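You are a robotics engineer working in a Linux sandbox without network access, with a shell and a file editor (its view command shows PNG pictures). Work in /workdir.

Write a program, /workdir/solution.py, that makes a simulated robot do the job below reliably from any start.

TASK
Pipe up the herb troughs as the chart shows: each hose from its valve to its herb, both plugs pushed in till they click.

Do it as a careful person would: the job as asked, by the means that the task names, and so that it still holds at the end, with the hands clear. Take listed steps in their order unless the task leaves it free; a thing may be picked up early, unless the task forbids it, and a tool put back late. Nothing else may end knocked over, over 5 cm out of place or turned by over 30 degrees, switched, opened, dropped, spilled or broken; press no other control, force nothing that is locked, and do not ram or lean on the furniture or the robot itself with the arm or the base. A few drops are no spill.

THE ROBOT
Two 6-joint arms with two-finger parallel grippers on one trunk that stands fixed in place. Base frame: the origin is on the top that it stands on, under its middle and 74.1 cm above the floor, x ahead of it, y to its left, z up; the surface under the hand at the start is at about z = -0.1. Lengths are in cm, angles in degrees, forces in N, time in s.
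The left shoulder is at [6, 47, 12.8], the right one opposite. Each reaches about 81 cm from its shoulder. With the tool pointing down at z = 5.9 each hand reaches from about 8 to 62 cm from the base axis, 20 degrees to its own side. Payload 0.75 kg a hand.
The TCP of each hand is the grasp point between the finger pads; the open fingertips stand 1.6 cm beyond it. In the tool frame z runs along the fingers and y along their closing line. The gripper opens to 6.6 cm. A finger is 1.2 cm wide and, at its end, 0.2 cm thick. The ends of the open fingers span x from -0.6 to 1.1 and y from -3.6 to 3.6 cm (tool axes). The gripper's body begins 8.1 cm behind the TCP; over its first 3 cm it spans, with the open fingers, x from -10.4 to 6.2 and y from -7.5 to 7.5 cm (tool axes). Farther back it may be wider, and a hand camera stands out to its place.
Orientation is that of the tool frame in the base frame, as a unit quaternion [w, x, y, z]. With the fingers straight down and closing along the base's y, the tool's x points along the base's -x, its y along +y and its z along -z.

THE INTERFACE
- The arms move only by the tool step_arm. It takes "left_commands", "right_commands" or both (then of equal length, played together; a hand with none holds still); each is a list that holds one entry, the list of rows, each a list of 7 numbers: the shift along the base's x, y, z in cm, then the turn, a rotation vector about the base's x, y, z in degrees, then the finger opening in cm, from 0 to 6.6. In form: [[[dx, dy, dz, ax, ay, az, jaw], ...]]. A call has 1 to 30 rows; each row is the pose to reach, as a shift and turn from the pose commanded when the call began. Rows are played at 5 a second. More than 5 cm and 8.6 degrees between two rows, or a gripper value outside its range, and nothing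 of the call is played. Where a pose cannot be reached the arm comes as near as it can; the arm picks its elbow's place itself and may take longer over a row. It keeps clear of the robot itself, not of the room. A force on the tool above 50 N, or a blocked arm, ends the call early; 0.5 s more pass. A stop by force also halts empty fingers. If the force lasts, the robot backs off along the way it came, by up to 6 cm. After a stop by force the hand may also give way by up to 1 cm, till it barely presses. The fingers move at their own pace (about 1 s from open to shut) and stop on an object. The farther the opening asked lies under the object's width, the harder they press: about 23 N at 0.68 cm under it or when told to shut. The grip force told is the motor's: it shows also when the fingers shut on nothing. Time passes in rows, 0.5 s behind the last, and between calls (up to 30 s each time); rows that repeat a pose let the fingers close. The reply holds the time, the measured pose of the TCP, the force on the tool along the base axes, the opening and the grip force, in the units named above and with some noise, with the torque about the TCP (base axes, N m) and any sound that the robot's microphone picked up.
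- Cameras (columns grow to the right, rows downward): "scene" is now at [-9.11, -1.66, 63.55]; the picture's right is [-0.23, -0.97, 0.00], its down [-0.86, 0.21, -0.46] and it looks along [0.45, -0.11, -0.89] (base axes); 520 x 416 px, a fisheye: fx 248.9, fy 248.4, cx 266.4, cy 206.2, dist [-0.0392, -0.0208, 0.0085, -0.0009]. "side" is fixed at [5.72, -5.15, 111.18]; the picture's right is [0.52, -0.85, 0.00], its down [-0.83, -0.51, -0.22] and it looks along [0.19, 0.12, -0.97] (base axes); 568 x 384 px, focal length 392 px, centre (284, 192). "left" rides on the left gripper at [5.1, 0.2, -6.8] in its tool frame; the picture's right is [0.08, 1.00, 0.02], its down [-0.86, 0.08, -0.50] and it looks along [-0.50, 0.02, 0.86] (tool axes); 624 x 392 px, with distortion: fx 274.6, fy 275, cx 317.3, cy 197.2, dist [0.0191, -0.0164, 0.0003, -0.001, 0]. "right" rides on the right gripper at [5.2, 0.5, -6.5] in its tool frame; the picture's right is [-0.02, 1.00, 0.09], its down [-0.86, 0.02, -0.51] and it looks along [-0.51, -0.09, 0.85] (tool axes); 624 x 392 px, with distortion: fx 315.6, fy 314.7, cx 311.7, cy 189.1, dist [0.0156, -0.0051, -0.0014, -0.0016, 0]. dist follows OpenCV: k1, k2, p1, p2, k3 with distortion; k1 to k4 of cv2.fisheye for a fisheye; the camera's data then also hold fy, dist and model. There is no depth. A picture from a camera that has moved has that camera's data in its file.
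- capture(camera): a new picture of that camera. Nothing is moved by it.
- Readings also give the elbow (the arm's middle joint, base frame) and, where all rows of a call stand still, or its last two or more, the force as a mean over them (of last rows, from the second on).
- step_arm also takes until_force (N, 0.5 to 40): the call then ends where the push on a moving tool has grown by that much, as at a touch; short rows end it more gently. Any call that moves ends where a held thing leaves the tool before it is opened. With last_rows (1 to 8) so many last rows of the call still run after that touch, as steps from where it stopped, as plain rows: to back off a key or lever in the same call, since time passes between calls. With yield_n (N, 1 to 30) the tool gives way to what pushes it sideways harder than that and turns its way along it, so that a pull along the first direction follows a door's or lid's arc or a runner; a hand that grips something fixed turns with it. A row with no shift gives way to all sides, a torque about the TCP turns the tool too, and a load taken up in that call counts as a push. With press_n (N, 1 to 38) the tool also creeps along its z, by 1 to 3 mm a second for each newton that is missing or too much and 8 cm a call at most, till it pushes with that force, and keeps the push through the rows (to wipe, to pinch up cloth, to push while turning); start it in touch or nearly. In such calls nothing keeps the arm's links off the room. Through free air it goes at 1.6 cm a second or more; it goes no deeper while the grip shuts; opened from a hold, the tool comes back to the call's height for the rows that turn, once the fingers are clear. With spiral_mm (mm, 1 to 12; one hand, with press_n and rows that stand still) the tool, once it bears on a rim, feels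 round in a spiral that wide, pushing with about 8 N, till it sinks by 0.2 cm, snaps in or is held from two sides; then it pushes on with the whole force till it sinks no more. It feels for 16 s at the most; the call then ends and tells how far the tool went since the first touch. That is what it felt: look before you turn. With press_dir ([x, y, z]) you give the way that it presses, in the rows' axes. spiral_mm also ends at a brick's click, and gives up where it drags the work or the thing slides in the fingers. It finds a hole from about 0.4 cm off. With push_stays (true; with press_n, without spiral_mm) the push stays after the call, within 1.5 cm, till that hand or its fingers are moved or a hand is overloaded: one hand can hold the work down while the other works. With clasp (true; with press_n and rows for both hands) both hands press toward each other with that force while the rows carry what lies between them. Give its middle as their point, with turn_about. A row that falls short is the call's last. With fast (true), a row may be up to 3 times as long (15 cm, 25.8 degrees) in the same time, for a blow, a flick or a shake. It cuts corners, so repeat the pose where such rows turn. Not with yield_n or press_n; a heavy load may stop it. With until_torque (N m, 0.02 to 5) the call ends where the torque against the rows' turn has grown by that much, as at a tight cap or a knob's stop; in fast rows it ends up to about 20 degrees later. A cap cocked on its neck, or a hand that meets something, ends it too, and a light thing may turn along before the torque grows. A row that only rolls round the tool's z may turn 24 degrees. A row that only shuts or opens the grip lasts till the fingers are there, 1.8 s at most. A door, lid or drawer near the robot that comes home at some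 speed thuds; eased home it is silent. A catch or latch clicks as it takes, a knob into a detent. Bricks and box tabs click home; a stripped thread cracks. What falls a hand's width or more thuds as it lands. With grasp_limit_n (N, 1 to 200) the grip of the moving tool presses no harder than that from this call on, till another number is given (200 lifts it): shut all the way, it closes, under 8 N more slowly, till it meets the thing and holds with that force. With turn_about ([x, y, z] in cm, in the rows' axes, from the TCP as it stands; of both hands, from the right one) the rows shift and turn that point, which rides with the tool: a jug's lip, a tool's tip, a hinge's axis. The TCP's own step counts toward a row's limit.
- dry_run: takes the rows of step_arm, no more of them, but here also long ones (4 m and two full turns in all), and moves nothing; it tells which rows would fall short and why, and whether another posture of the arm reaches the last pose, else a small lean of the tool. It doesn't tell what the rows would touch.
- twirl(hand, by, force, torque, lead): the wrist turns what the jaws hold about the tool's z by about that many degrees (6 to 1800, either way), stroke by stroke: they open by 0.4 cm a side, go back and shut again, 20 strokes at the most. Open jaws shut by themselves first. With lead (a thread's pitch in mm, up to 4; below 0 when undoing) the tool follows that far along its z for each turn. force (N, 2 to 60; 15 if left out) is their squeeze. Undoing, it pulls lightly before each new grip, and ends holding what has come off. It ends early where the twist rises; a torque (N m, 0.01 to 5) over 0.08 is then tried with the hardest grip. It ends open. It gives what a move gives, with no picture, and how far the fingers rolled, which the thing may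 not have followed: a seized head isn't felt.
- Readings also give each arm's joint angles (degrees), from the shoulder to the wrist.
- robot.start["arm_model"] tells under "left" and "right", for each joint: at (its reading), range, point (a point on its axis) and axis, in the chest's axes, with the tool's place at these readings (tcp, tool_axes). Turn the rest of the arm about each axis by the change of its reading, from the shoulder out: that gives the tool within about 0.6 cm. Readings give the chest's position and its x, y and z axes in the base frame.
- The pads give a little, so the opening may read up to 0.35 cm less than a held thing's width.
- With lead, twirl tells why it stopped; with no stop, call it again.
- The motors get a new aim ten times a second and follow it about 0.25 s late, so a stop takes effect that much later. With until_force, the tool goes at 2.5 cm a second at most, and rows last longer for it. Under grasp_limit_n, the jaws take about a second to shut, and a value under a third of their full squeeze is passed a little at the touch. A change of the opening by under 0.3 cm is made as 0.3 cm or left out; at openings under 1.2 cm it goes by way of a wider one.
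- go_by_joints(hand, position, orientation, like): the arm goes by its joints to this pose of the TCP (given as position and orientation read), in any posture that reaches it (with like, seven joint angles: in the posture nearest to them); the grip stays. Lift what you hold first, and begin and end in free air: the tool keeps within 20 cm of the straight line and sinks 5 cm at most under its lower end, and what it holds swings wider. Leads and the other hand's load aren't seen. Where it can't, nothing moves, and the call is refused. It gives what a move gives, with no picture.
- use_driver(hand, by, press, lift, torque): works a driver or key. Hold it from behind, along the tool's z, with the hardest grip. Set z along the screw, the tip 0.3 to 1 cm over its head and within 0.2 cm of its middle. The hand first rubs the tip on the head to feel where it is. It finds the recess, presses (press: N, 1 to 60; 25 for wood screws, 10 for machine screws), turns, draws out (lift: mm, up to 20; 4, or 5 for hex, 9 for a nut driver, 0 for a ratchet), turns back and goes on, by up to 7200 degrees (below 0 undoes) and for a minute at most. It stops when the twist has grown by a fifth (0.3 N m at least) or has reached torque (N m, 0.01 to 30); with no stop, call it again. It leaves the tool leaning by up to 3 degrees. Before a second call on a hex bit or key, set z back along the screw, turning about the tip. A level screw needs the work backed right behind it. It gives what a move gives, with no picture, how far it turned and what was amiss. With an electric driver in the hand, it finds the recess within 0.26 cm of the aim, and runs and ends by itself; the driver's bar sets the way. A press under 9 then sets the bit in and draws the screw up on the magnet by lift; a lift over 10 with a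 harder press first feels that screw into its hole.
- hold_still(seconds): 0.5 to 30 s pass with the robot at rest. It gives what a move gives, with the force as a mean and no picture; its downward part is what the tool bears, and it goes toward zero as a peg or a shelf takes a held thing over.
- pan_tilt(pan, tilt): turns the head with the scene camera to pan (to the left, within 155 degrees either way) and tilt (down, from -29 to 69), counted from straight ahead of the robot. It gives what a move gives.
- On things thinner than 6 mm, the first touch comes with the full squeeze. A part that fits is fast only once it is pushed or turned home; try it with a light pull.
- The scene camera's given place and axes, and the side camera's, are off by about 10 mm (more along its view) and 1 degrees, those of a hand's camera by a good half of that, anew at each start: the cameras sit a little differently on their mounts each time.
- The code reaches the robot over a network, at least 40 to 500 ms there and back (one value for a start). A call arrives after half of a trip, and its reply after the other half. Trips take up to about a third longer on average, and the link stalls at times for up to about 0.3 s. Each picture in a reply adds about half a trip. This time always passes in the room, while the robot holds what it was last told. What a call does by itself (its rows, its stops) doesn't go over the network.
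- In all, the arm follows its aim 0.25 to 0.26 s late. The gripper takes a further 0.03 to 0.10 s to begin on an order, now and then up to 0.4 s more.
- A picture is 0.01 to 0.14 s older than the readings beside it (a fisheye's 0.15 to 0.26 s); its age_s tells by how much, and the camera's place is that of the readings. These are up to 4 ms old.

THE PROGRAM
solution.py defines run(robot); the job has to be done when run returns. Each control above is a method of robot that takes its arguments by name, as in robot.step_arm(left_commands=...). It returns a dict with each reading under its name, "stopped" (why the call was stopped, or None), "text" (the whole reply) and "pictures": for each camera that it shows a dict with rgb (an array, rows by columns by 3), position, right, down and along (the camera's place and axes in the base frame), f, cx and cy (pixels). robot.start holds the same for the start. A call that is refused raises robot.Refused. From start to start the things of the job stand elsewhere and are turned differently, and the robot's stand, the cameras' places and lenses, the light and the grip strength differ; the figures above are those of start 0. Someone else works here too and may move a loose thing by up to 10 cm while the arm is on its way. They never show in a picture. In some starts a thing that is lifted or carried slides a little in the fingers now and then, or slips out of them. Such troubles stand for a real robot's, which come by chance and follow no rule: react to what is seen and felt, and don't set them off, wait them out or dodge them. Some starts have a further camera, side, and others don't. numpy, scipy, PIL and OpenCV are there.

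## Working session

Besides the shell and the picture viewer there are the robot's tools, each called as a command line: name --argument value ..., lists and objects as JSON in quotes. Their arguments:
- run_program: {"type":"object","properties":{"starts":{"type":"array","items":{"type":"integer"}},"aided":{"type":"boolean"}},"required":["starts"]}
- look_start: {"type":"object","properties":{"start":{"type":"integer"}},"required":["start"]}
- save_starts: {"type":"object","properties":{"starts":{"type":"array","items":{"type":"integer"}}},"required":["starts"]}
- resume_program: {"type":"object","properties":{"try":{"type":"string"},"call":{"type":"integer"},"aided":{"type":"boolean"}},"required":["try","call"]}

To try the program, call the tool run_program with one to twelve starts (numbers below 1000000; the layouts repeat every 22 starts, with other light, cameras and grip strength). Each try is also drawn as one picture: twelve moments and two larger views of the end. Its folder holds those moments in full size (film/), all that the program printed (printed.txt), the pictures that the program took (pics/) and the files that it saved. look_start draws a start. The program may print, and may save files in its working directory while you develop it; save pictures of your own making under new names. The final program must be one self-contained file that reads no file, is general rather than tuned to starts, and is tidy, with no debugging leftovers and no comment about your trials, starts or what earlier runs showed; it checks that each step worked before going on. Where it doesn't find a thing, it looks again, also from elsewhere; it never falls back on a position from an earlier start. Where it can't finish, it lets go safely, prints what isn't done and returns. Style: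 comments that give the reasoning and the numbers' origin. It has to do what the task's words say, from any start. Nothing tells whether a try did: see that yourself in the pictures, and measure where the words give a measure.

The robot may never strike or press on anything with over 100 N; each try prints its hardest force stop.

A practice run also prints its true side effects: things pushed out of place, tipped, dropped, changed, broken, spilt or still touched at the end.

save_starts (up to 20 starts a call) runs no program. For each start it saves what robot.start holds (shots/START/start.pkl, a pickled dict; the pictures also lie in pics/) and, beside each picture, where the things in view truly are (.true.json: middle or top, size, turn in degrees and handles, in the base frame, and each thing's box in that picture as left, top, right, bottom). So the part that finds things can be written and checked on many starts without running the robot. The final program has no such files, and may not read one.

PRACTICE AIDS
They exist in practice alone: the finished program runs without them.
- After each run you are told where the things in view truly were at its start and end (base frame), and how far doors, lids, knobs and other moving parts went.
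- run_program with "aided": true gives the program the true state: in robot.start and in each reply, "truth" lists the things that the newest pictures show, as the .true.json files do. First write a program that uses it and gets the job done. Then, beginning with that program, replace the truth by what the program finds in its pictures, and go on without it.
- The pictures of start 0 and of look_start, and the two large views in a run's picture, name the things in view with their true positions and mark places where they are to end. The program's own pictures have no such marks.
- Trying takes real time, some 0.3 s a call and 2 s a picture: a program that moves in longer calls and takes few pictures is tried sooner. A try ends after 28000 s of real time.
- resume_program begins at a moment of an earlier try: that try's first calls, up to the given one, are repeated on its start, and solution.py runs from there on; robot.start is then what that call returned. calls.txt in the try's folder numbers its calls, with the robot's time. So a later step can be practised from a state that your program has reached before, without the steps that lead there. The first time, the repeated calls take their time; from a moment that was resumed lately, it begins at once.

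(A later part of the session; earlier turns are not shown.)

```bash
cd /workdir; sed -n 1,520p parts/60_job.py
```

```text
# ---------------------------------------------------------------------------
# Looking round
# ---------------------------------------------------------------------------
class End:
    """One of the ten connections to make."""

    def __init__(self, colour, box, y):
        self.colour, self.box, self.y = colour, box, y
        self.clicked = False
        self.pulled = False     # its plug has just been pulled clear by the hose
        self.setbacks = self.misses = 0
        self.tried = []         # the grips (arm, tilt) with which it was brought to the socket

    def __str__(self):
        return f"the {self.colour} plug at the {self.box.name}"

    @property
    def filled(self):
        return self.y in self.box.filled

    @filled.setter
    def filled(self, filled):
        (self.box.filled.add if filled else self.box.filled.discard)(self.y)

    @property
    def margin(self):
        """The room to leave round the hand when taking its plug; less once nothing else has worked."""
        return MARGIN * ramp(self.setbacks, 5, 2)

    @contextlib.contextmanager
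    def supposed(self, filled):
        """Plans as if the socket were filled, or free."""
        truly, self.filled = self.filled, filled
        yield
        self.filled = truly

    def seat(self, depth=SEATED):
        """Where the barrel's middle is when the spigot's end is that deep in the socket."""
        return self.box.world([depth - TIP - FACE, self.y, SOCKET_Z])

    def aim(self, depth):
        """Where to steer the spigot's end (in, left, up); after a miss, a little off."""
        return np.r_[depth, [(0, 0), (0, 0.15), (0, -0.15), (0.15, 0), (-0.15, 0)][self.misses % 5]]


class Site:
    """The robot at its table, and what it knows about the things there."""

    def __init__(self, robot):
        self.robot, self.belief = robot, Belief()
        self.arms = [Arm(robot, name, self.belief) for name in ("left", "right")]
        self.head = self.belief.add(0, CAMERA_ERROR)
        self.troughs = [Box(self.belief, "long trough", 11.79, (7.59, 0.0, -7.59)),
                        Box(self.belief, "short trough", 8.51, (4.28, -4.28))]
        self.block = Box(self.belief, "valve block", 9.59, (7.62, 3.81, 0.0, -3.81, -7.62))
        self.boxes = [*self.troughs, self.block]
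        for box, other in itertools.permutations(self.boxes, 2):
            box.others.append(other)
        self.chart, self.plug = Chart(self.belief), Plug(self.belief)
        self.planner = Planner(self.boxes, self.chart, self.plug)
        self.ends, self.scene = [], None

    @staticmethod
    def rest_pose(arm, tilt=10):
        """High and to the side, out of the scene camera's and the other arm's way."""
        return np.array([32.0, 38.0 * arm.side, 28.0]), attitude(0, tilt)

    def park(self, arm):
        rest = self.rest_pose(arm)
        if norm(arm.pose()[0] - rest[0]) < 4:
            return
        for _ in range(16):
            try:
                if arm.pose()[0][2] < self.belief.table + 4:
                    arm.move(*backed(*arm.pose()))
                arm.set_jaw(JAW)
                self.planner.go(arm, rest)
                return arm.anchor()
            except Setback:     # it is close to something, or its wrist is awkwardly bent
                with contextlib.suppress(Setback, self.robot.Refused):
                    if arm.pose()[0][2] > 24 and min(self.planner.clearance(arm, [arm.q])) > 2:
                        return arm.anchor(rest)
                with contextlib.suppress(Setback):
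                    self.planner.back_off(arm)
        raise Setback(f"the {arm.name} arm cannot get clear")

    def use(self, arm):
        """Only one arm works at a time."""
        self.park(self.arms[arm is self.arms[0]])
        return arm

    def nearer_arm(self, place):
        return self.arms[int(place[1] < 0)]

    def find_fingers(self, arm):
        """Swings the arm aside above all things, and learns how its camera sits,
        from the fingertips against the table."""
        (p, rot), rest = arm.pose(), self.rest_pose(arm)
        # It rises over the first quarter of the way: an arm that starts stretched cannot go straight up.
        arm.move(*rest, via=[(p + (rest[0] - p) * [0.25, 0.25, 1], rot)])
        arm.anchor()
        for jaw in (JAW_OPEN, JAW):
            arm.set_jaw(jaw)
            for tilt in (-15, -25, -5):
                arm.move(*self.rest_pose(arm, tilt))
                if learn(arm.look(), Fingers(arm), met=0.8):
                    break
        arm.move(*self.rest_pose(arm))

    def table_top(self, view):
        """The scene picture's pixels in which something may stand on the table."""
        origin, axes = self.chart.frame()
        along = np.linspace(-57, 57, 9)
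        outline = np.vstack([cuboid([3 - origin[0]], along, [-Chart.RAISED]), cuboid([12], along, [-6])])
        board = self.chart.world(cuboid([0], np.linspace(-22, 22, 5), [0, 31]))
        return view.fill(origin + outline @ turn([0, 0, yaw_of(axes[:, 0])]).T) & ~view.fill(board, 1)

    def open_ground(self, view):
        """The pixels in which a loose plug may lie."""
        allowed = ~view.hidden if view.arm else self.table_top(view)
        parts = [box.world(part) for box in self.boxes for part in box.bulk]
        parts += [self.chart.world(cuboid([0, 12], [15 * side, 19.5 * side], [-13.5, 0])) for side in (1, -1)]
        parts += [end.seat() + 1.15 * Plug.BARREL @ end.box.frame()[1].T for end in self.ends if end.filled]
        for corners in parts:
            if ((corners - view.p) @ view.rot[:, 2]).min() > 1:
                allowed = allowed & ~view.fill(corners, 2)
        return allowed

    def look_over(self):
        """Takes a scene picture with the arms out of the way, and finds anew
        whatever is not where it was. Tells whether chart and boxes all show."""
        for arm in self.arms:
            self.park(arm)
        view = self.scene = View(self.robot.capture(camera="scene")["pictures"]["scene"], self.belief, self.head)
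        if Fit(view, self.chart).met < 0.6 and not self.chart.locate(view):
            return False
        allowed, found = self.table_top(view), []
        for box in self.boxes:
            found.append(box.locate(view, allowed))
            allowed &= ~view.fill(box.world(np.vstack(box.bulk)), 1)
        return all(found)

    def aim_camera(self, arm, point, yaw, tilt, distance):
        """Brings a point into the picture's upper half, where no finger is, as nearly
        from the given direction as the arm can manage. Tells whether it could."""
        sight = arm.camera[0] + distance * unit(np.array([-0.33, 0.0, 1.0]))
        options = []
        for change in cuboid([0, -15, 15, -35, 35, -60, 60], [0, -10, 10, -20, 22, -35], [0]):
            rot = attitude(yaw + change[0], tilt + change[1])
            goal = point - rot @ sight, rot
            options.append((self.planner.rate(arm, [goal]) + norm(change / [30, 15, 1]), goal))
        for _, goal in cheapest(options)[:6]:
            via = self.planner.route(arm, goal)
            if via is not None:
                self.use(arm).move(*goal, via=via)
                return True
        return False

    def survey(self, arm, box):
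        """Measures a box from several sides, which also calibrates the arm, and reads its labels."""
        found = 0
        for y, yaw, tilt, distance in [(0, 0, 35, 26), (3, 15, 42, 20), (-3, -15, 30, 20),
                                       (0, 0, 45, 30), (6, 0, 35, 22), (-6, 0, 35, 22)]:
            if self.aim_camera(arm, box.world([-FACE, y, LABEL_Z]), box.yaw + yaw, tilt, distance):
                view = arm.look()
                if learn(view, box, met=0.7, seen=45):
                    box.read_labels(view)
                    found += 1
            if found >= 3 and len(box.labels) == len(box.sockets):
                return
        if not found or len(box.labels) < len(box.sockets):
            raise Setback(f"the labels on the {box.name} cannot be read")

    def prepare(self):
        """Finds the chart and the boxes, and works out which plug goes where."""
        for arm in self.arms:
            if self.scene is None:
                self.find_fingers(arm)
        for pan, tilt in ((0, 52), (-12, 47), (12, 57)):    # each shows the chart and the whole table
            self.robot.pan_tilt(pan=pan, tilt=tilt)
            self.robot.hold_still(seconds=0.5)              # the fisheye's pictures lag
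            if self.look_over():
                break
        else:
            raise Setback("the chart and the boxes are not all to be seen")
        colours, digits, words = self.chart.read(self.scene)
        for arm, box in itertools.product(self.arms, self.boxes):
            if box is self.block or arm is self.nearer_arm(box.frame()[0]):
                self.survey(arm, box)
        # The chart's numbers and words are matched with those on the boxes as pictures.
        for prints, boxes in ((digits, [self.block]), (words, self.troughs)):
            sockets = [(box, y) for box in boxes for y in box.sockets]
            likeness = [[printed @ box.labels[y] for box, y in sockets] for printed in prints]
            matches = linear_sum_assignment(likeness, maximize=True)[1]
            self.ends += [End(colour, *sockets[k]) for colour, k in zip(colours, matches)]

    def clutter(self, places, yaw):
        """How much lies where the fingers come down beside a plug, from 0 to 1."""
        beside = cuboid(np.linspace(-1.5, 1.5, 5), [-1.8, -1.3, 1.3, 1.8], [0]) @ turn([0, 0, yaw]).T
        shade = self.scene.sample(self.scene.rgb.min(axis=2), places[..., None, :] + beside)
        return ramp(shade, 0.8, 0.4).mean(axis=-1)

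    def inspect(self, arm, colour, place):
        """Measures the plug that was sighted at place from above. Returns that
        picture, or None if the plug is not there."""
        if not self.aim_camera(arm, place, 0, 0, 21):
            return None
        view = arm.look()
        ground = self.open_ground(view)
        plugs = find_plugs(view, colour, ground & view.fill(place + cuboid([-4, 4], [-4, 4], [0])))
        for at, yaw in sorted(plugs, key=lambda plug: norm(plug[0] - place)):
            guesses = []
            # A hose across it can mislead, and its ends look alike but for the hose.
            for more in (0, 180, 45, -135, -45, 135, 90, -90):
                self.plug.expect(colour, at, yaw + more)
                fit = Fit(view, self.plug)
                x, y, z, way, _ = fit.values(self.plug.pose)
                middle = view.on_level(view.project([x, y, z + self.belief.table]), at[2])[0]
                guesses.append((fit.met + 0.3 * trace_hose(view, ground, middle, way, 3)[1].mean(), way))
                if len(guesses) > 1 and max(guesses)[0] > 1.1:
                    break
            self.plug.expect(colour, at, max(guesses)[1])
            # On bare table between hoses the fit has to stray far to meet any edges.
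            fit = best_fit(view, self.plug)
            if norm(fit.z) < 3.5 and fit.accept(met=0.4):
                return view
        return None

    def search(self, end):
        """Goes over the table with the hands' cameras, for a plug that the scene
        camera does not show. Returns its picture from above."""
        spots = cuboid([14, 28, 41, 52], [-38, -12, 12, 38], [self.belief.table])
        for spot in spots[np.argsort(norm(spots - end.seat(-8)))]:
            arm = self.nearer_arm(spot)
            if self.aim_camera(arm, spot, 0, 0, 30):
                view = arm.look_wide()
                for place, _ in find_plugs(view, end.colour, self.open_ground(view)):
                    view = self.inspect(arm, end.colour, place)
                    if view:
                        return view
        raise Setback("the plug is nowhere to be seen")

    def measure_depth(self, end):
        """How deep a plug is in the socket, seen from above; None if none is there."""
        for yaw, tilt in ((0, 12), (25, 25), (-25, 25)):
            arms = sorted(self.arms, key=lambda arm: arm is not self.nearer_arm(end.seat(-10)))
            arm = next((arm for arm in arms if self.aim_camera(arm, end.seat(), end.box.yaw + yaw, tilt, 18)), None)
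            if arm is None:
                continue
            view = arm.look()
            self.belief.loosen(end.box.pose, 0.1 * Box.SWAY)
            learn(view, end.box, met=0.5)
            self.plug.expect(end.colour, end.seat(), end.box.yaw, (0.3, 0.3, 0.15, 3, 3))
            if learn(view, self.plug, met=0.5):
                # A picture tells distance poorly, but the socket's height is known.
                at = view.on_level(view.project(self.plug.place), end.seat()[2])[0]
                return (at - end.seat(0)) @ heading(end.box.yaw)
        return None


# ---------------------------------------------------------------------------
# Taking plugs up and putting them down
# ---------------------------------------------------------------------------
# The way to a socket: the hand's roll about the plug, and the spigot's depth and height where the carry ends.
Approach = collections.namedtuple("Approach", "strain roll standoff lift")


class Handling(Site):
    BARRED = 20     # the strain counted for a socket that no hand can get at

    def __init__(self, robot):
        super().__init__(robot)
        self.approaches, self.planned_for = {}, 0.0     # kept while the boxes stay in these poses

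    def twin(self, end):
        """The connection at the other end of the same hose."""
        return next(other for other in self.ends if other.colour == end.colour and other is not end)

    def neighbours(self, end):
        """The connections that are within a finger's reach of this one."""
        return [other for other in self.ends if other.box is end.box and 0 < abs(other.y - end.y) < 5]

    def approach(self, arm, end, tilt):
        """The best way to a socket with a grip of that tilt. Rolling the hand about
        the plug brings the wrist nearer to the shoulder, or away from a neighbour.
        It needs 10 degrees either way to twist, better 20."""
        def pose(roll, depth=SEATED, lift=0.0):
            return grip_pose(end.seat(depth) + lift * UP, end.box.yaw, tilt, roll)

        def rated(cost, roll, standoff, lift):
            # The socket shows best from afar and above, but another box may stand there.
            cramped = 8 * ramp(self.planner.gaps(end.seat(standoff - TIP)[None])[0], 2.5, 0)
            strain = self.planner.rate(arm, [pose(roll, standoff, lift), pose(roll, standoff + 0.5), pose(roll)], 0)
            poor_sight = 0.7 * (4 + standoff) + 0.3 * (CARRY - lift)
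            return Approach(cost + 0.5 * strain + cramped + poor_sight, roll, standoff, lift)

        poses = np.array([self.belief.x[box.pose] for box in self.boxes])
        if (abs(poses - self.planned_for) > 0.5 * Box.SWAY).any():
            self.approaches, self.planned_for = {}, poses
        key = arm, end, tilt, *(other.filled for other in self.neighbours(end))
        if key not in self.approaches:
            with end.supposed(filled=False):
                rolls = np.arange(-60, 61, 10)
                seated = np.array([self.planner.rate(arm, [pose(roll)], 0) for roll in rolls])
                costs = (ndimage.maximum_filter(seated, 3) + 0.3 * ndimage.maximum_filter(seated.clip(0, 4), 5)
                         + (rolls / 30) ** 2)
                options = [rated(cost, roll, standoff, lift)
                           for cost, roll in cheapest(zip(costs[1:-1], rolls[1:-1]))[:3]
                           for standoff, lift in ((-4, CARRY), (-4, 0.7), (-2.3, 2))]
            self.approaches[key] = min(options, default=Approach(np.inf, 0, 0, 0))
        return self.approaches[key]

    def grip_strain(self, end, place, yaw, arm, tilt, roll=0.0):
        """The strain of coming down on a lying plug and lifting it."""
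        p, rot = grip_pose(place, yaw, tilt, roll)
        poses = [(p - back * heading(yaw) + lift * UP, rot) for back, lift in ((4, 8), (2, 3), (0, 0), (0, 7))]
        return self.planner.rate(arm, poses, end.margin)

    def grips_for(self, end):
        """(strain, arm, tilt) of the grips that serve for pushing the plug in, the easiest first.
        At 35 degrees the camera sights well along the plug, and the fingers still clear the table."""
        grips = itertools.product(self.arms, (35, 28, 42, 22, 17, 48))
        return cheapest((self.approach(arm, end, tilt).strain + ((tilt - 35) / 14) ** 2 + end.tried.count((arm, tilt))
                         + norm(end.seat() - arm.shoulder) / 30, arm, tilt) for arm, tilt in grips)

    def plan(self, end, place, yaw, roll=0.0):
        """(arm, tilt) of a grip that serves both for picking the plug up and for pushing it in.
        A strained arm shakes the box, so it had better hand the plug over to the other."""
        grips = self.grips_for(end)
        options = [(strain + self.grip_strain(end, place, yaw, arm, tilt, roll), arm, tilt)
                   for strain, arm, tilt in grips if strain < grips[0][0] + max(2.5, 3 * end.setbacks - 3)]
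        return next((option[1:] for option in cheapest(options)), None)

    def taker(self, end):
        """The arm that best pushes the plug in."""
        return next((grip[1] for grip in self.grips_for(end)), self.nearer_arm(end.seat()))

    def least_strain(self, end):
        return min([self.BARRED] + [grip[0] for grip in self.grips_for(end)])

    def hindrance(self, end):
        """By how much the plug, once it is in, would strain the way to the free sockets beside it."""
        free = [other for other in self.neighbours(end) if not other.filled]
        with end.supposed(filled=True):
            hindered = sum(map(self.least_strain, free))
        return hindered - sum(map(self.least_strain, free))

    def any_grip(self, end, place, yaw):
        """(arm, tilt) of a grip that at least serves to lay the plug down elsewhere."""
        grips = itertools.product(self.arms, (20, 10, 0, 30, -15, 45, -30))
        options = [(self.grip_strain(end, place, yaw, arm, tilt) + abs(tilt - 15) / 20, arm, tilt)
                   for arm, tilt in grips]
        return next((option[1:] for option in cheapest(options)), None)

    def in_the_way(self, view):
        """The pixels that show hoses, or plugs other than the inspected one."""
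        black = (view.rgb.max(axis=2) < 0.33) & ~view.masks[self.plug.colour]
        for part in (Plug.SPIGOT, Plug.SLEEVE):
            black &= ~view.fill(self.plug.world(part), 2)
        coloured = np.any([view.masks[colour] for colour in COLOURS if colour != "white"], axis=0)
        return (black | coloured & ~view.fill(self.plug.world(Plug.BARREL), 4)) & self.open_ground(view)

    def way_in(self, view):
        """(crowding, run_up, draw_back, crossed) for the inspected plug: how much hose (cm
        across) lies where the fingers best come down, how far behind the plug that is,
        how far the plug must be drawn back to get it out from under a hose, and whether
        one crosses behind the fingers. Hoses over the plug's front can be pushed off;
        one behind it would shove the plug away."""
        along, across = np.arange(-4.5, 3.3, 0.25), np.arange(-1.6, 1.65, 0.1)
        spots = self.plug.place + cuboid(along, across, [0]) @ turn([0, 0, yaw_of(self.plug.way)]).T
        taken = 0.1 * view.sample(self.in_the_way(view), spots).reshape(len(along), -1)
        foreign = np.maximum(taken.sum(axis=1) - 0.1 - 0.65 * (along < -2), 0)      # less its own hose
        crowding = foreign + taken[:, abs(across) > 0.85].sum(axis=1)
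        options = [(crowding[abs(along + back) < 1].mean(), back) for back in np.arange(0, 2.6, 0.5)]
        crowding, run_up = min(options, key=lambda option: option[0] + 0.06 * option[1])
        crossings = along[(foreign > 0.15) & (along > -run_up)]
        crossed = 0.25 * foreign[along <= -run_up].sum() > 0.5      # a whole crossing covers 1 square cm
        return crowding, run_up, 3.5 - crossings.min() if len(crossings) else 0.0, crossed

    def follow_plug(self, view):
        """Measures the lying plug again; the fingers may have stirred it through a hose."""
        if not self.plug.follow(view, [0.03, 0.03, 0.01, 1, 0.5], [0.8, 0.6, 0.05, 8, 3], met=0.4):
            raise Setback("the plug has moved")

    def check_grip(self, view, slip=1.0):
        """Measures how the plug sits in the fingers; it may have slid."""
        drift = slip * np.array([0.08, 0.02, 0.08, 1.5, 3])
        if view.arm.opening < 1.0 or not self.plug.follow(view, drift, [0.3, 0.05, 0.3, 2, 10], met=0.5):
            raise Setback("the plug is not to be seen in the fingers")
        self.plug.hide(view)

    def grip_is_sound(self):
        """The pads reach under the plug's axis, and stop short of its front."""
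        (place, axes), (p, rot) = self.plug.frame(), self.plug.arm.pose()
        toe, heel = (p + np.array([[-0.4, 0, FINGER_END], [0.6, 0, FINGER_END]]) @ rot.T - place) @ axes
        return (toe[2] + heel[2]) / 2 < -0.03 and toe[0] < 1.4 and heel[0] > -1.1

    def is_snagged(self, view):
        """Whether another hose lies across the held barrel: even in the deepest shade
        no more than 3 % of that is about as black as its sleeve."""
        barrel, sleeve, hose = (view.fill(self.plug.world(part)) for part in (Plug.BARREL, Plug.SLEEVE, Plug.HOSE))
        value, shown = blur(view.rgb.max(axis=2), 1), ~widen(~barrel | sleeve | hose, 2)
        return sleeve.any() and (value[shown] < 1.5 * np.median(value[sleeve])).sum() > 0.06 * shown.sum()

    def grip(self, arm, tilt, run_up=0.0, roll=0.0, crowded=False):
        """Steers the fingers round the inspected plug by the hand's camera, and shuts them.
        Among hoses they come down hardly wider than the barrel, so as to part them from it."""
        def pose(back=0.0, lift=0.0):
            at, yaw, pitch = self.plug.place, yaw_of(self.plug.way), np.clip(pitch_of(self.plug.way), -15, 8)
            at[2] = max(at[2], self.belief.table + BODY_R - 0.35)   # the table is known to about 3 mm
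            return grip_pose(at - back * heading(yaw) + lift * UP, yaw, tilt, roll, pitch)

        self.planner.go(self.use(arm), pose(run_up + 4, 8))
        for back, lift in ((1.5, 4), (0.6, 1.8)):
            self.follow_plug(arm.look())
            arm.move(*pose(run_up + back, lift), pace=0.5)
        self.follow_plug(arm.look())
        arm.settle(*pose(run_up + 0.5, 1.5))
        if run_up or crowded:
            with arm.opened(2 * BODY_R + 0.3 if crowded else JAW):
                arm.move(*pose(run_up, 0.3), pace=0.25, push=GENTLY)
            arm.move(*pose(min(run_up, 0.3), 0.2), pace=0.25, push=GENTLY)
            self.follow_plug(arm.look())
        for _ in range(3):
            arm.move(*pose(), pace=0.25, push=GENTLY)
            self.follow_plug(arm.look())
            if (abs(arm.pose()[0] - pose()[0]) < [0.25, 0.25, 0.1]).all():
                break
        if norm(arm.pose()[0] - pose()[0]) > 0.7:
            raise Setback("the fingers do not get round the plug")
        arm.set_jaw(0)
        self.plug.take(arm)
        if not 1.0 < arm.opening < 1.6:     # the barrel reads about 1.25 cm
            raise Setback("the fingers did not shut on the plug alone")

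    def lift(self, arm, draw_back):
        p, rot = arm.pose()
        p = p - draw_back * heading(yaw_of(self.plug.way))
        arm.move(p + 2.5 * UP, rot, via=[(p + 0.4 * UP, rot)], pace=0.5)
        view = arm.look()
        self.check_grip(view)
        if not self.grip_is_sound():
            raise Setback("the plug sits badly in the fingers")
        if self.is_snagged(view):
            raise Setback("another hose has got between the fingers")
        arm.move(p + (SOCKET_Z + CARRY - BODY_R) * UP, rot)

    def plug_pose(self, place, yaw, roll=0.0, pitch=0.0):
        """The hand's pose that brings the held plug there."""
        (at, axes), (p, rot) = self.plug.frame(), self.plug.arm.pose()
        change = plug_axes(yaw, pitch, roll) @ square_up(axes).T
        return place + change @ (p - at), change @ rot

    def carry(self, arm, end, goal):
        """Carries the held plug, if there is a free way; tells whether there was."""
        via = self.planner.route(arm, goal)
        if via is not None and not arm.tow([*via, goal], step=3, most=4 + end.setbacks):
            raise Setback("the plug's hose is caught")
        return via is not None

    def let_go(self, arm, jaw=JAW):
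        with contextlib.suppress(Setback):
            arm.move(*arm.pose(), push=GENTLY)      # ease off first, or the hand would jump
        self.plug.arm = None
        arm.set_jaw(jaw)

    def spot_cost(self, spots, yaw):
        """How ill places suit a plug: near things, among hoses, or with its hose
        taut, which would turn it. The shortest hose spans 26 cm with ease."""
        taut = np.maximum(self.planner.span(spots) - 26, 0)
        return 40 * (ramp(self.planner.gaps(spots), 8, 2) + self.clutter(spots, yaw)) + 3 * taut

    def carry_to_free_spot(self, arm, end):
        """Brings the held plug over a spot from which it can be taken for its socket,
        if possible even should its springy hose swing it back to the way that it points now."""
        here, now, options, drops = self.plug.place, yaw_of(self.plug.way), [], []
        spots = here * [1, 1, 0] + cuboid(range(-24, 25, 3), range(-24, 25, 3), [self.belief.table + BODY_R])
        # The taker's wrist will be 9 cm behind the plug, and is at ease within 54 cm of its shoulder.
        far = np.maximum(norm(spots - 9 * heading(now) - self.taker(end).shoulder) - 54, 0) * min(1 + end.setbacks, 4)
        far[self.planner.span(spots) > LEASH] = np.inf
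        for aside in (0, -35, 35):
            yaw = end.box.yaw / 2 + aside
            costs = (self.spot_cost(spots, yaw) + 40 * self.clutter(spots, yaw + 90) + abs(aside) / 12 + far
                     + 0.4 * norm(spots - end.seat(-12)) + 0.3 * norm(spots - here))
            options += zip(costs, spots, itertools.repeat(yaw))
        for cost, spot, yaw in cheapest(options)[:150]:
            # Coming in forwards straightens the hose behind the plug.
            poses = [self.plug_pose(spot - back * heading(yaw) + lift * UP, yaw)
                     for back, lift in ((5, 7), (0, 3), (0, 0))]
            if len(drops) < 12 and self.planner.rate(arm, poses) < 4 and self.plan(end, spot, yaw):
                risk = sum(8 for swung in (yaw - 30, yaw + 30, now) if not self.plan(end, spot, swung))
                drops.append((cost + risk, *poses[:2]))
        for _, above, low in cheapest(drops):
            if self.carry(arm, end, above):
                return arm.move(*low)

    def lay_down(self, arm, end):
        """Puts the held plug on the table, and lets go."""
        with contextlib.suppress(Setback):
            if arm.opening > 0.8 and self.plug.place[2] > self.belief.table + 3.8:
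                self.carry_to_free_spot(arm, end)
        with contextlib.suppress(Setback):
            p, rot = arm.pose()
            low = np.r_[p[:2], min(p[2], self.belief.table + 1.8)], rot
            if arm.opening > 0.8 and self.planner.rate(arm, [low]) < np.inf:
                arm.move(*low, pace=0.5, push=GENTLY)
        # A bent hose turns the plug crosswise, and would wedge it between fingers that open less than its length.
        self.let_go(arm, np.clip(JAW + 2 * self.planner.clearance(arm, [arm.q], MARGIN)[0], JAW, 5.2))

    def hose_grips(self, view):
        """(cost, place, yaw) of the best places to take the inspected plug's hose."""
        ground = self.open_ground(view)
        path, black = trace_hose(view, ground, self.plug.place, yaw_of(self.plug.way), 14)
        taken, across = ~ground | self.in_the_way(view), cuboid([-0.25, 0, 0.25], np.arange(-1.6, 1.65, 0.1), [0])
        yaws = [yaw_of(way) for way in -ndimage.uniform_filter1d(np.gradient(path, axis=0), 3, axis=0)]
        widths = np.array([3.3 * view.sample(taken, at + across @ turn([0, 0, yaw]).T).mean()
                           for at, yaw in zip(path, yaws)])
        grips = []
        for k in range(3, len(path) - 2):
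            # A hose alone measures up to 0.6 cm. One that runs close beside it comes along,
```

```bash
cd /workdir; sed -n 520,1015p parts/60_job.py
```

```text
            # A hose alone measures up to 0.6 cm. One that runs close beside it comes along,
            # and one that crosses farther back gets in the fingers' way.
            width, crossed = widths[k - 2:k + 3].max(), widths[k:k + 12].max() > 0.9
            if width < 1.5 and black[k - 1:k + 2].min() > 0.5 and black[:k].mean() > 0.5:
                grips.append((20 * ramp(width, 0.55, 1.0) + 10 * crossed + 0.2 * k, path[k], yaws[k]))
        return cheapest(grips)[:12]

    def plan_pull(self, view, end):
        """(arm, the hand's pose on the hose, its pose after the pull), or None."""
        def hand(place, yaw, tilt):
            # The fingertips are to touch the table, which is known to about 3 mm.
            rot = attitude(yaw, tilt)
            return np.r_[place[:2], self.belief.table - 0.15 + 0.6 * abs(rot[2, 0])] - FINGER_END * rot[:, 2], rot

        def rated(place, yaw, arm, flip, tilt):
            poses = [backed(*hand(place, yaw + flip, tilt), by) for by in (7, 0)]
            return self.planner.rate(arm, poses, end.margin) + abs(tilt) / 15 + (arm is not view.arm), arm, flip, tilt

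        options, lengths, bends = [], (4, 6, 8, 11, 14), (0, -25, 25, -50, 50, -75, 75)
        for cost, place, yaw in self.hose_grips(view)[::2]:
            holds = [rated(place, yaw, *hold) for hold in itertools.product(self.arms, (0, 180), (0, 20, -20, 40))]
            for (strain, *hold), length, bend in itertools.product(cheapest(holds)[:2], lengths, bends):
                goal = place - length * heading(yaw + bend)
                # The plug trails after the hand.
                trail = yaw_of(self.plug.place - goal)
                spot = goal + norm(self.plug.place - place) * heading(trail) + 0.3 * UP
                passing = self.clutter(np.linspace(place, goal, 6), yaw + bend).mean()
                taut = max(self.planner.span(goal) + norm(spot - goal) - 33, 0)
                effort = self.spot_cost(spot[None], trail)[0] + 20 * passing + taut + 0.2 * length + abs(bend) / 40
                options.append((cost + strain + effort, hold, place, yaw, goal, trail, spot))
        pulls = []
        for cost, (arm, flip, tilt), place, yaw, goal, trail, spot in cheapest(options)[:150]:
            first, last = hand(place, yaw + flip, tilt), hand(goal, trail + flip, tilt)
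            if len(pulls) < 12 and self.planner.rate(arm, [first, *between([first, last], 3, 20)], end.margin) < 6:
                pulls.append((cost + 8 * (self.plan(end, spot, trail) is None), arm, first, last))
        return next(((arm, first, last) for _, arm, first, last in cheapest(pulls)
                     if self.planner.route(arm, backed(*first, 7)) is not None), None)

    def pull_clear(self, arm, end):
        """Draws the inspected plug onto open ground by its hose; tells whether a way was found."""
        at, behind = self.plug.place, self.plug.place - 8 * heading(yaw_of(self.plug.way))
        if not self.aim_camera(arm, np.array([min(at[0], behind[0]), (at[1] + behind[1]) / 2, at[2]]), 0, 0, 26):
            return False
        view = arm.look_wide()
        learn(view, self.plug, met=0.4)
        pull = self.plan_pull(view, end)
        if pull is None:
            return False
        arm, (p0, r0), (p1, r1) = pull
        self.planner.go(self.use(arm), backed(p0, r0, 7))
        arm.settle(*backed(p0, r0, 2))
        arm.move(p0, r0, pace=0.25, push=GENTLY)
        with arm.opened(0):
            if not arm.tow([(p0 + UP, r0), (p1 + UP, r1)], step=1.3, most=2.5 + end.setbacks, push=GENTLY):
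                end.setbacks += 0.6     # the next pull is firmer
        return True


# ---------------------------------------------------------------------------
# Pushing plugs in, and the job as a whole
# ---------------------------------------------------------------------------
class Job(Handling):
    PATIENCE = 8        # setbacks after which a plug is given up
    STRAYED = 3.2       # a box is put back from here on, well before the 5 cm that it may be off
    SIGHT_ERROR = 0.08 * UP     # a spigot in its socket is measured that much above it

    def sight_socket(self, arm, end, slip=0.4, shove=0.02):
        """Measures plug and box in one picture; the box may have been shoved by so
        many cm. Returns whether it was made out, and where the spigot's end is."""
        view = arm.look()
        self.check_grip(view, slip)
        seen = end.box.follow(view, shove * Box.SWAY, 0.5 * Box.SWAY, met=0.55)
        return seen, self.tip(end)

    def tip(self, end):
        """The spigot's end from the socket's mouth: in, left, up."""
        return (self.plug.world([TIP, 0, 0]) - end.seat(TIP)) @ turn([0, 0, end.box.yaw]) - self.SIGHT_ERROR

    def tip_pose(self, end, tip, roll):
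        """The hand's pose that brings the spigot's end there, pointing into the socket.
        Once in, the plug takes its slope from the socket, give or take a degree;
        levelling it against that would only turn it in the fingers, more each time."""
        pitch = np.clip(pitch_of(self.plug.way), -1, 1.5) if tip[0] > 0.3 else 0.0
        place = end.seat(0) + turn([0, 0, end.box.yaw]) @ (tip + self.SIGHT_ERROR) - TIP * np.radians(pitch) * UP
        return self.plug_pose(place, end.box.yaw, roll, pitch)

    def line_up(self, arm, end, approach, seen):
        """Brings the spigot to the socket's mouth. The plug hides the socket for the
        last 1.5 cm; there the rest of the box's face guides it. Joints that
        keep their way are the most exact, so every correction also goes forward."""
        first = [approach.standoff + 0.5, *(depth for depth in (-2.3, -1.3, -0.7) if depth > approach.standoff + 0.5)]
        for depths in [first, (-0.4,)] + 2 * [(-1.7, -1.1, -0.7), (-0.4,)]:
            for depth in depths:
                arm.move(*self.tip_pose(end, end.aim(depth), approach.roll), pace=0.4)
                seen_before, (seen, tip) = seen, self.sight_socket(arm, end)
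                if depth < -1.2 and not (seen or seen_before):
                    raise Setback("the socket is not where it was")
            if norm((tip - end.aim(0))[1:]) < 0.14:     # the mouth is a funnel that catches from about 2 mm
                break
        if not self.grip_is_sound():
            raise Setback("the plug has slid in the fingers")
        arm.move(*self.tip_pose(end, end.aim(-0.05), approach.roll), pace=0.4, push=GENTLY)

    def twist(self, arm, box, pose, most, push, down=0.0):
        """Rolls the hand about the plug's axis and back to the pose, to either side by
        as much of most degrees as there is room for, and pushes along the axis and down (N).
        The strokes ease in and out, to shake the box less."""
        def rolled(angle):
            return pose[0] - lever + turn(angle * axis) @ lever, turn(angle * axis) @ pose[1]

        def is_free(angle):
            track = arm.chain.follow(arm.q, [pose, rolled(angle / 2), rolled(angle)])
            return (arm.chain.allows(track, 6) and arm.chain.stretch(track[-1]) < 60.2
                    and abs(track[-1] - track[0]).max() < 45        # a nearly straight wrist would have to spin
                    and (abs(angle) < 7 or self.planner.clearance(arm, track[-1:])[1] > 0
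                         and min(self.planner.without(box).clearance(arm, track[-1:], MARGIN / 2)) > 0))

        lever, axis, via = arm.pose()[0] - self.plug.place, heading(yaw_of(self.plug.way)), []
        angles = [next(filter(is_free, way * np.arange(abs(most), 0, -4)), 0) for way in np.sign([most, -most])]
        angles *= 1 + int(np.ptp(angles) < 25)
        for first, last in zip([0, *angles], [*angles, 0]):
            phases = np.linspace(0, np.pi, 3 + int(abs(last - first) / 3.7))[1:]
            via += map(rolled, first + (last - first) * (1 - np.cos(phases)) / 2)
        arm.move(*pose, via=via[:-1], pace=0.95, push=push * axis - down * UP)

    def draw_box(self, arm, end, roll):
        """Slides the box to where it should be by the held plug, which sticks in its
        socket even half way in, as long as it is not twisted."""
        box, strays = end.box, [np.inf] * 3
        while 0.5 < box.stray < strays[-3] - 0.3:       # as long as three steps still gain something
            strays.append(box.stray)
            tip, seat, step = self.tip(end), end.seat(), box.way_back * 0.7 / max(box.stray, 0.7)
            with box.supposed(step):
                pose, way = self.tip_pose(end, tip, roll), unit(end.seat() - seat)
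                is_free = self.planner.rate(arm, [pose], 0) < np.inf
            if tip[0] < 0.15 or not is_free:
                return
            arm.move(*pose, pace=0.3, push=2 * way)
            # The box has come as far as the plug.
            self.belief.x[box.pose] += step
            self.belief.x[box.pose[:2]] += (turn([0, 0, box.yaw]) @ (self.tip(end) - tip))[:2]
            self.sight_socket(arm, end, slip=1.0, shove=0.15)

    def press_home(self, arm, end, roll):
        """Twists the plug to and fro under a light push until it clicks; tells whether it did.

        A straight push takes about 15 N. A box may give way at half of that, and
        once it has slid it goes on sliding at 3 N; the other hand cannot reach the
        troughs to hold them. Twisted, the plug creeps in at 2 to 5 N. So the push
        grows only while the plug sticks. A box that slides is held down on the table
        through the plug, and is drawn back if it has gone far all the same.
        """
        box, push, hold, deepest, blind = end.box, 2.0, 0.0, -1.0, 0
        hand, seat, tilt, stray = arm.pose()[0], end.seat(), self.plug.tilt, box.stray
        for step in range(60):
            seen, tip = self.sight_socket(arm, end, slip=1.0, shove=0.04 + 0.5 * norm(arm.pose()[0] - hand))
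            # The deeper the plug, the more of the box the fingers hide, and the vaguer the measure.
            inside, off_axis = tip[0] > 0.1, norm(tip[1:]) > 0.4 + 0.4 * max(tip[0], 0)
            if tip[0] > 0.3 and not off_axis and box.stray > (1.5 if arm.heard_click else stray + 2.5):
                self.draw_box(arm, end, roll)
                tip, seat = self.tip(end), end.seat()
            hand, blind = arm.pose()[0], 0 if seen else blind + 1
            shoved = box.stray > stray + (2.5 if inside else 1.5)
            missed = off_axis or not inside and push > (5.5 if tip[0] > -0.1 else 3.5)
            at_stop = tip[0] > SEATED + 0.8 or push > (7 if tip[0] > SEATED - 0.1 else 12)
            if arm.heard_click or missed or shoved or at_stop or blind > 2:
                break
            # The spigot bears the more, the deeper it is; beyond 3.5 N the plug tips in the fingers and jams.
            bearable = np.clip(10 * tip[0], 0, 3.5)
            if (end.seat() - seat) @ heading(box.yaw) > 0.22:
                push = push if hold < bearable else max(push - 1, 2.0)
                hold, seat = hold + 1.5, end.seat()
            elif tip[0] < deepest + 0.03:
                push += 0.5 if push < 4 else 0.3
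            deepest = max(deepest, tip[0])
            # A plug that tips forward in the fingers shows that the arm is pulling it up.
            down = min(max(hold, 0.4 * (self.plug.tilt - tilt)), bearable)
            # Once the socket holds the spigot's end, the hand lines up with that, or it would wedge it.
            # The first twists are small, to let it find the mouth.
            aim = tip + [0.05, 0, 0] if inside else end.aim(0.1)
            swing = (22 if inside or step > 1 else 8) * (-1) ** step
            self.twist(arm, box, self.tip_pose(end, aim, roll), swing, push, down)
        return arm.heard_click

    def draw_out(self, arm, end):
        """Twists the plug out again, since a plain pull would drag the box along.
        Returns how deep it still is."""
        p = arm.pose()[0]
        for _ in range(12):
            depth = self.sight_socket(arm, end, slip=1.0, shove=0.1 + 0.5 * norm(arm.pose()[0] - p))[1][0]
            (p, rot), axis = arm.pose(), heading(end.box.yaw)
            if depth < 0.1:
                arm.move(p - max(depth + 1.5, 0.5) * axis, rot, pace=0.3, push=GENTLY)
                break
            self.twist(arm, end.box, (p - 0.05 * axis, rot), 22, -2.5)
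        return depth

    def work_in(self, arm, end, roll):
        """Works the lined-up plug in. Tells whether it is in the socket now, clicked or stuck."""
        arm.heard_click, end.filled = end.clicked, False    # for planning, its own plug is no obstacle
        end.box.note_home()
        try:
            # Should a click go unheard, the plug is deep and withstands a pull.
            depth = SEATED if self.press_home(arm, end, roll) else self.draw_out(arm, end)
            end.clicked = depth > SEATED - 0.2
        except Setback as setback:      # leave it, rather than drag the box about by it
            print(f"{end}: {setback}")
            depth, end.clicked = self.tip(end)[0], arm.heard_click
        end.filled = end.clicked or depth > 0.1
        return end.filled

    def leave(self, arm, end, approach):
        """Lets go of a plug in its socket, and backs off without catching its hose."""
        self.let_go(arm)
        (p, rot), axis = arm.pose(), heading(end.box.yaw)
        arm.move(p + approach.standoff * axis + approach.lift * UP, rot,
                 via=[backed(p, rot, 0.6 * approach.lift)], pace=0.4, push=GENTLY)
        if not end.clicked:
            raise Setback("the plug is stuck short of the click")

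    def held_approach(self, arm, end):
        """The way to the socket for the plug as it now sits in the fingers."""
        approach = self.approach(arm, end, self.plug.tilt)
        if approach.strain == np.inf:
            self.approaches = {}
            raise Setback("the socket cannot be reached with this grip")
        return approach

    def connect(self, arm, end):
        """Carries the held plug to its socket and pushes it home."""
        tilt, approach = self.plug.tilt, self.held_approach(arm, end)
        goal = self.plug_pose(end.seat(approach.standoff) + approach.lift * UP, end.box.yaw, approach.roll)
        if not self.carry(arm, end, goal):
            raise Setback("there is no free way to the socket")
        seen, _ = self.sight_socket(arm, end, slip=1.5, shove=0.1)
        for _ in range(3):
            if not self.grip_is_sound() or abs(self.plug.tilt - tilt) > 12:
                raise Setback("the plug has slid in the fingers")
            self.line_up(arm, end, approach, seen)
            if self.work_in(arm, end, approach.roll):
                return self.leave(arm, end, approach)
            end.misses += 1
            approach = self.held_approach(arm, end)
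        raise Setback("the plug does not go in")

    def reseat(self, end):
        """Takes a new grip on a plug in its socket, which has not clicked or whose box has strayed."""
        if self.measure_depth(end) is None:
            end.filled = end.clicked
            raise Setback("the plug is not to be seen in its socket")
        grips = self.grips_for(end)
        if not grips:
            raise Setback("the socket cannot be reached")
        _, arm, tilt = grips[0]
        approach = self.approach(arm, end, tilt)
        self.grip(arm, tilt, roll=approach.roll)
        if not self.work_in(arm, end, approach.roll):
            raise Setback("the plug has to be put in anew")
        self.leave(arm, end, approach)

    def block_pose(self, side, tilt, change=(0, 0, 0)):
        """The hand's pose on one end of the valve block, above the sockets; unlike a trough, its
        green part fits between the fingers. Wrist and jaws give, so it lags their turn by 11 degrees."""
        with self.block.supposed(change):
            rot = attitude(self.block.yaw - 90 * side + np.clip(change[2], -11, 11), tilt)
            return self.block.world([-FACE / 2, 7.5 * side, 6.5]) - FINGER_END * rot[:, 2], rot

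    def block_grip(self, change):
        """(arm, side, tilt) of a grip by which the valve block's pose can be changed so, or None."""
        def strain(arm, side, tilt):
            poses = [backed(*self.block_pose(side, tilt, share * change), by) for share in (0, 1) for by in (8, 0)]
            return self.planner.without(self.block).rate(arm, poses, MARGIN / 2) + abs(tilt - 25) / 20

        grips = itertools.product(self.arms, SIGNS, range(-5, 56, 10))
        return next((option[1:] for option in cheapest((strain(*grip), *grip) for grip in grips)), None)

    def make_room(self, ends):
        """Should one of these sockets be cramped, chooses the least shift of
        the valve block that opens the way to all. Tells whether it chose one."""
        def serves(aside, strain):
            change = block.way_back - block.aside + aside
            with block.supposed(change):
                opens = (self.planner.without(block).gaps(block.world(rim)).min() > MARGIN
                         and all(self.least_strain(end) < strain for end in ends))
            return opens and self.block_grip(change)

        block, ends = self.block, sorted(ends, key=self.least_strain, reverse=True)
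        # At a strain of 10 the hand all but grazes a box. A shift that fell short is made good sooner.
        cramped = 7.5 if block.aside.any() else 10
        if self.least_strain(ends[0]) > cramped and block.setbacks < self.PATIENCE / 2:
            block.note_home()
            rim = cuboid(4.8 * SIGNS, (block.half_length + 0.7) * np.linspace(-1, 1, 15), [1])
            asides = sorted(cuboid([0, 3.5, -3.5], [0, 3.5, -3.5], [0, 17, -17, 34, -34]),
                            key=lambda aside: norm(aside / Box.SWAY))
            for strain, aside in itertools.product((4.5, 6, cramped), asides):
                if serves(aside, strain):
                    block.aside = aside
                    return True
        return False

    def shift(self, block, arm, *grip):
        """Slides the valve block to where it should be, and measures it there."""
        self.planner.go(self.use(arm), backed(*self.block_pose(*grip), 8))
        arm.set_jaw(JAW_OPEN)
        try:
            for by in (6, 3):
                learn(arm.look(), block, met=0.6)
                arm.settle(*backed(*self.block_pose(*grip), by))
            arm.move(*self.block_pose(*grip), pace=0.3, push=GENTLY)
            arm.set_jaw(FACE - 1)
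            if abs(arm.opening - FACE) > 0.5:
                raise Setback("the fingers did not get round it")
            goal = self.block_pose(*grip, block.way_back)
            arm.move(*goal, pace=0.25, push=GENTLY)
            lag = (goal[0] - arm.pose()[0]) * [1, 1, 0]
            arm.move(goal[0] + min(norm(lag), 1.5) * unit(lag), goal[1], pace=0.25, push=GENTLY)
            self.belief.reset(block.pose, block.home + block.aside, Box.SWAY)
        finally:
            self.let_go(arm, JAW_OPEN)
            arm.move(*backed(*arm.pose(), 8), push=GENTLY)
            arm.set_jaw(JAW)
        self.look_over()
        self.survey(arm, block)

    def place_block(self, ends):
        """Shifts the valve block if that opens the way to these sockets, or
        back when it has strayed or none is left. Tells whether it tried."""
        block = self.block
        block.aside = block.aside * bool(ends)
        misplaced = ends and self.make_room(ends) or block.stray > self.STRAYED
        grip = misplaced and block.setbacks < self.PATIENCE and self.block_grip(block.way_back)
        if grip:
            block.setbacks += 0.7
            self.attempt(self.shift, block, *grip)
            block.aside = block.aside - block.way_back      # there it is to stay for now
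        return bool(grip)

    def handle(self):
        """The connection by whose plug a box that has strayed can best be drawn back, if any."""
        options = []
        for box in self.boxes:
            ends = [end for end in self.ends if end.box is box and end.clicked and end.setbacks < self.PATIENCE]
            if box.stray > self.STRAYED:
                before = [(self.least_strain(end), end.seat()) for end in ends]
                with box.supposed(box.way_back):
                    options += [(strain + self.least_strain(end) + end.setbacks - norm(end.seat() - seat), end)
                                for end, (strain, seat) in zip(ends, before) if strain < self.BARRED]
        return next((option[1] for option in cheapest(options)), None)

    def fetch(self, end, place, arm):
        """Brings the plug that was sighted at place to its socket, or else to where it can be taken better."""
        view = place is not None and self.inspect(arm, end.colour, place) or self.search(end)
        self.planner.tether = self.twin(end).seat(-5) if self.twin(end).filled else None
        crowding, run_up, draw_back, crossed = self.way_in(view)
        place, yaw = self.plug.place, yaw_of(self.plug.way)
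        # Rolled about the plug the hand reaches up to 6 cm farther, but one finger meets the table early.
        rolls = (0, 10, -10, 18, -18) if end.setbacks else (0,)
        roll = next((roll for roll in rolls if self.plan(end, place, yaw, roll)), 0)
        direct = self.plan(end, place, yaw, roll)
        grip = direct or self.any_grip(end, place, yaw)
        # A hose right across the fingers' place is a crowding of about 1. One that
        # merely crosses the plug mostly slides off, so that gets a try.
        hemmed_in = crowding > 0.1 or end.setbacks >= 1 and (crossed or run_up > 1)
        end.pulled = (grip is None or hemmed_in and not end.pulled) and self.pull_clear(view.arm, end)
        if end.pulled or not direct:
            end.setbacks += 0.4     # so that this cannot go on for ever
        if end.pulled:
            return
        if grip is None:
            raise Setback("the plug cannot be taken as it lies")
        self.grip(*grip, run_up, roll, crowded=crowding > 0.1)
        self.lift(grip[0], draw_back)
        if direct:
            end.tried.append(grip)
            self.connect(grip[0], end)
        else:
            self.lay_down(grip[0], end)

    def candidates(self):
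        """(cost, end, place, yaw) for the loose plugs in the scene picture, the most promising first."""
        sighted, allowed = [], self.open_ground(self.scene)
        for colour in COLOURS:
            ends = sorted((e for e in self.ends if e.colour == colour and not e.filled), key=lambda e: e.seat()[1])
            plugs = find_plugs(self.scene, colour, allowed, len(ends))
            # The right plug goes to the right socket, so that the hose gets no loop.
            plugs.sort(key=lambda plug: plug[0][1])
            if len(plugs) == 1:
                ends.sort(key=lambda e: norm(e.seat() - plugs[0][0]))
            sighted += [(end, *plug, ends) for end, plug in zip(ends, plugs)]
        options = []
        for end, place, yaw, ends in sighted:
            # Short carries disturb least.
            effort = np.mean([norm(e.seat() - at) + 30 * self.clutter(at, way)
                              for e, at, way, _ in sighted if e in ends])
            # Before its sockets a hose hangs in the air, where it bars the way to other plugs.
            hanging = np.array([[e.seat(depth) for depth in range(0, -13, -2)] for e in ends])
            barred = sum((ramp(norm((hanging - at)[..., :2]), 5.5, 2.5) * [35, 35, 35, 25, 15, 8, 5]).max()
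                         for other, at, *_ in sighted if other not in ends)
            # While one plug is carried the other creeps towards the boxes and under
            # other hoses, so the one that has less room goes first.
            room = min(self.planner.gaps(place[None])[0], 12) - 25 * self.clutter(place, yaw) + 2 * end.box.is_trough
            # The other one ends up within some 25 cm of this one's socket, where its arm must still get at it.
            stranded = max(norm(end.seat(-10) - self.taker(self.twin(end)).shoulder) - 70, 0) * (len(ends) - 1)
            # If it lies ahead, it is pushed on by about as much again, and should stay 6 cm from the boxes.
            front = max((at for other, at, *_ in sighted if other in ends), key=lambda at: at[0])
            lead = front[0] - place[0]
            cornered = 4 * np.clip(lead + 6 - self.planner.gaps(front[None])[0], 0, lead)
            cost = effort + barred + room + stranded + cornered + 12 * end.setbacks - 30 * end.pulled
            options.append((cost, end, place, yaw))
        return cheapest(options)

    def next_step(self, ends):
        """(end, place, arm): best a plug that can go straight in, else any in sight, else one to search for."""
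        hindrances = [max(self.hindrance(end), 1.5) for end in ends]
        ends = [end for end, hindrance in zip(ends, hindrances) if hindrance == min(hindrances)]
        ends = [end for end in ends if end.setbacks < min(other.setbacks for other in ends) + 3]
        # A plug that is left lying gets under the later hoses. So a hose that is
        # begun gets finished, and none is begun that cannot be finished at once.
        ends = [end for end in ends if self.twin(end).filled] or [end for end in ends if self.twin(end) in ends] or ends
        options = [option[1:] for option in self.candidates() if option[1] in ends]
        for end, place, yaw in options:
            # From afar, a plug with another hose at its tip seems to point backwards.
            grip = self.plan(end, place, yaw + 180 * (abs(yaw) > 120))
            if grip:
                return end, place, grip[0]
        for end, place, _ in options:
            return end, place, self.nearer_arm(place)
        return min(ends, key=lambda end: end.setbacks), None, None

    def check_plugs(self):
        """Looks whether the plugs are still home: a tug on a hose may have drawn one."""
        for end in sorted((end for end in self.ends if end.clicked), key=lambda end: end.seat(-10)[1]):
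            depth = self.measure_depth(end)
            end.clicked = depth is not None and depth > SEATED - 0.3    # it is measured to about 1 mm

    def attempt(self, step, subject, *arguments):
        """Takes a step for a connection or a box, and frees the hand if it fails."""
        try:
            step(subject, *arguments)
        except Setback as setback:
            print(f"{subject}: {setback}")
            subject.setbacks += 1
            if self.plug.arm and subject.filled:
                self.let_go(self.plug.arm)
            elif self.plug.arm:
                self.lay_down(self.plug.arm, subject)

    def advance(self):
        """Takes the next step; tells whether there was one left."""
        self.look_over()
        ends = [end for end in self.ends if not end.clicked and end.setbacks < self.PATIENCE]
        if self.place_block(ends):
            return True
        handle, unlatched = self.handle(), [end for end in ends if end.filled]
        reachable = [end for end in ends if self.grips_for(end)]
        if unlatched:
            self.attempt(self.reseat, unlatched[0])
        elif handle:
            handle.setbacks += 3
            self.attempt(self.reseat, handle)
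        elif reachable:
            self.attempt(self.fetch, *self.next_step(reachable))
        elif ends:
            print(f"{ends[0]}: the socket cannot be reached")
            ends[0].setbacks = self.PATIENCE
        else:
            return False
        return True

    def work(self):
        """Connects plug after plug, until a last look finds nothing more to do."""
        for _ in range(50):     # five steps for each plug
            if not self.advance():
                self.check_plugs()
                if not self.advance():
                    return


def run(robot):
    job = Job(robot)
    for _ in range(3):
        try:
            if not job.ends:
                job.prepare()
            job.work()
            break
        except (Setback, robot.Refused) as setback:
            print(f"Interrupted: {setback}")
    for arm in job.arms:
        with contextlib.suppress(Setback, robot.Refused):
            if job.plug.arm is arm:
                job.let_go(arm)
            job.park(arm)
    missing = [str(end) for end in job.ends if not end.clicked] if job.ends else ["all plugs"]
    missing += [f"putting the {box.name} back" for box in job.boxes if box.stray > 5]
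    print("Not done: " + ", ".join(missing) if missing else "All hoses are connected.")
```

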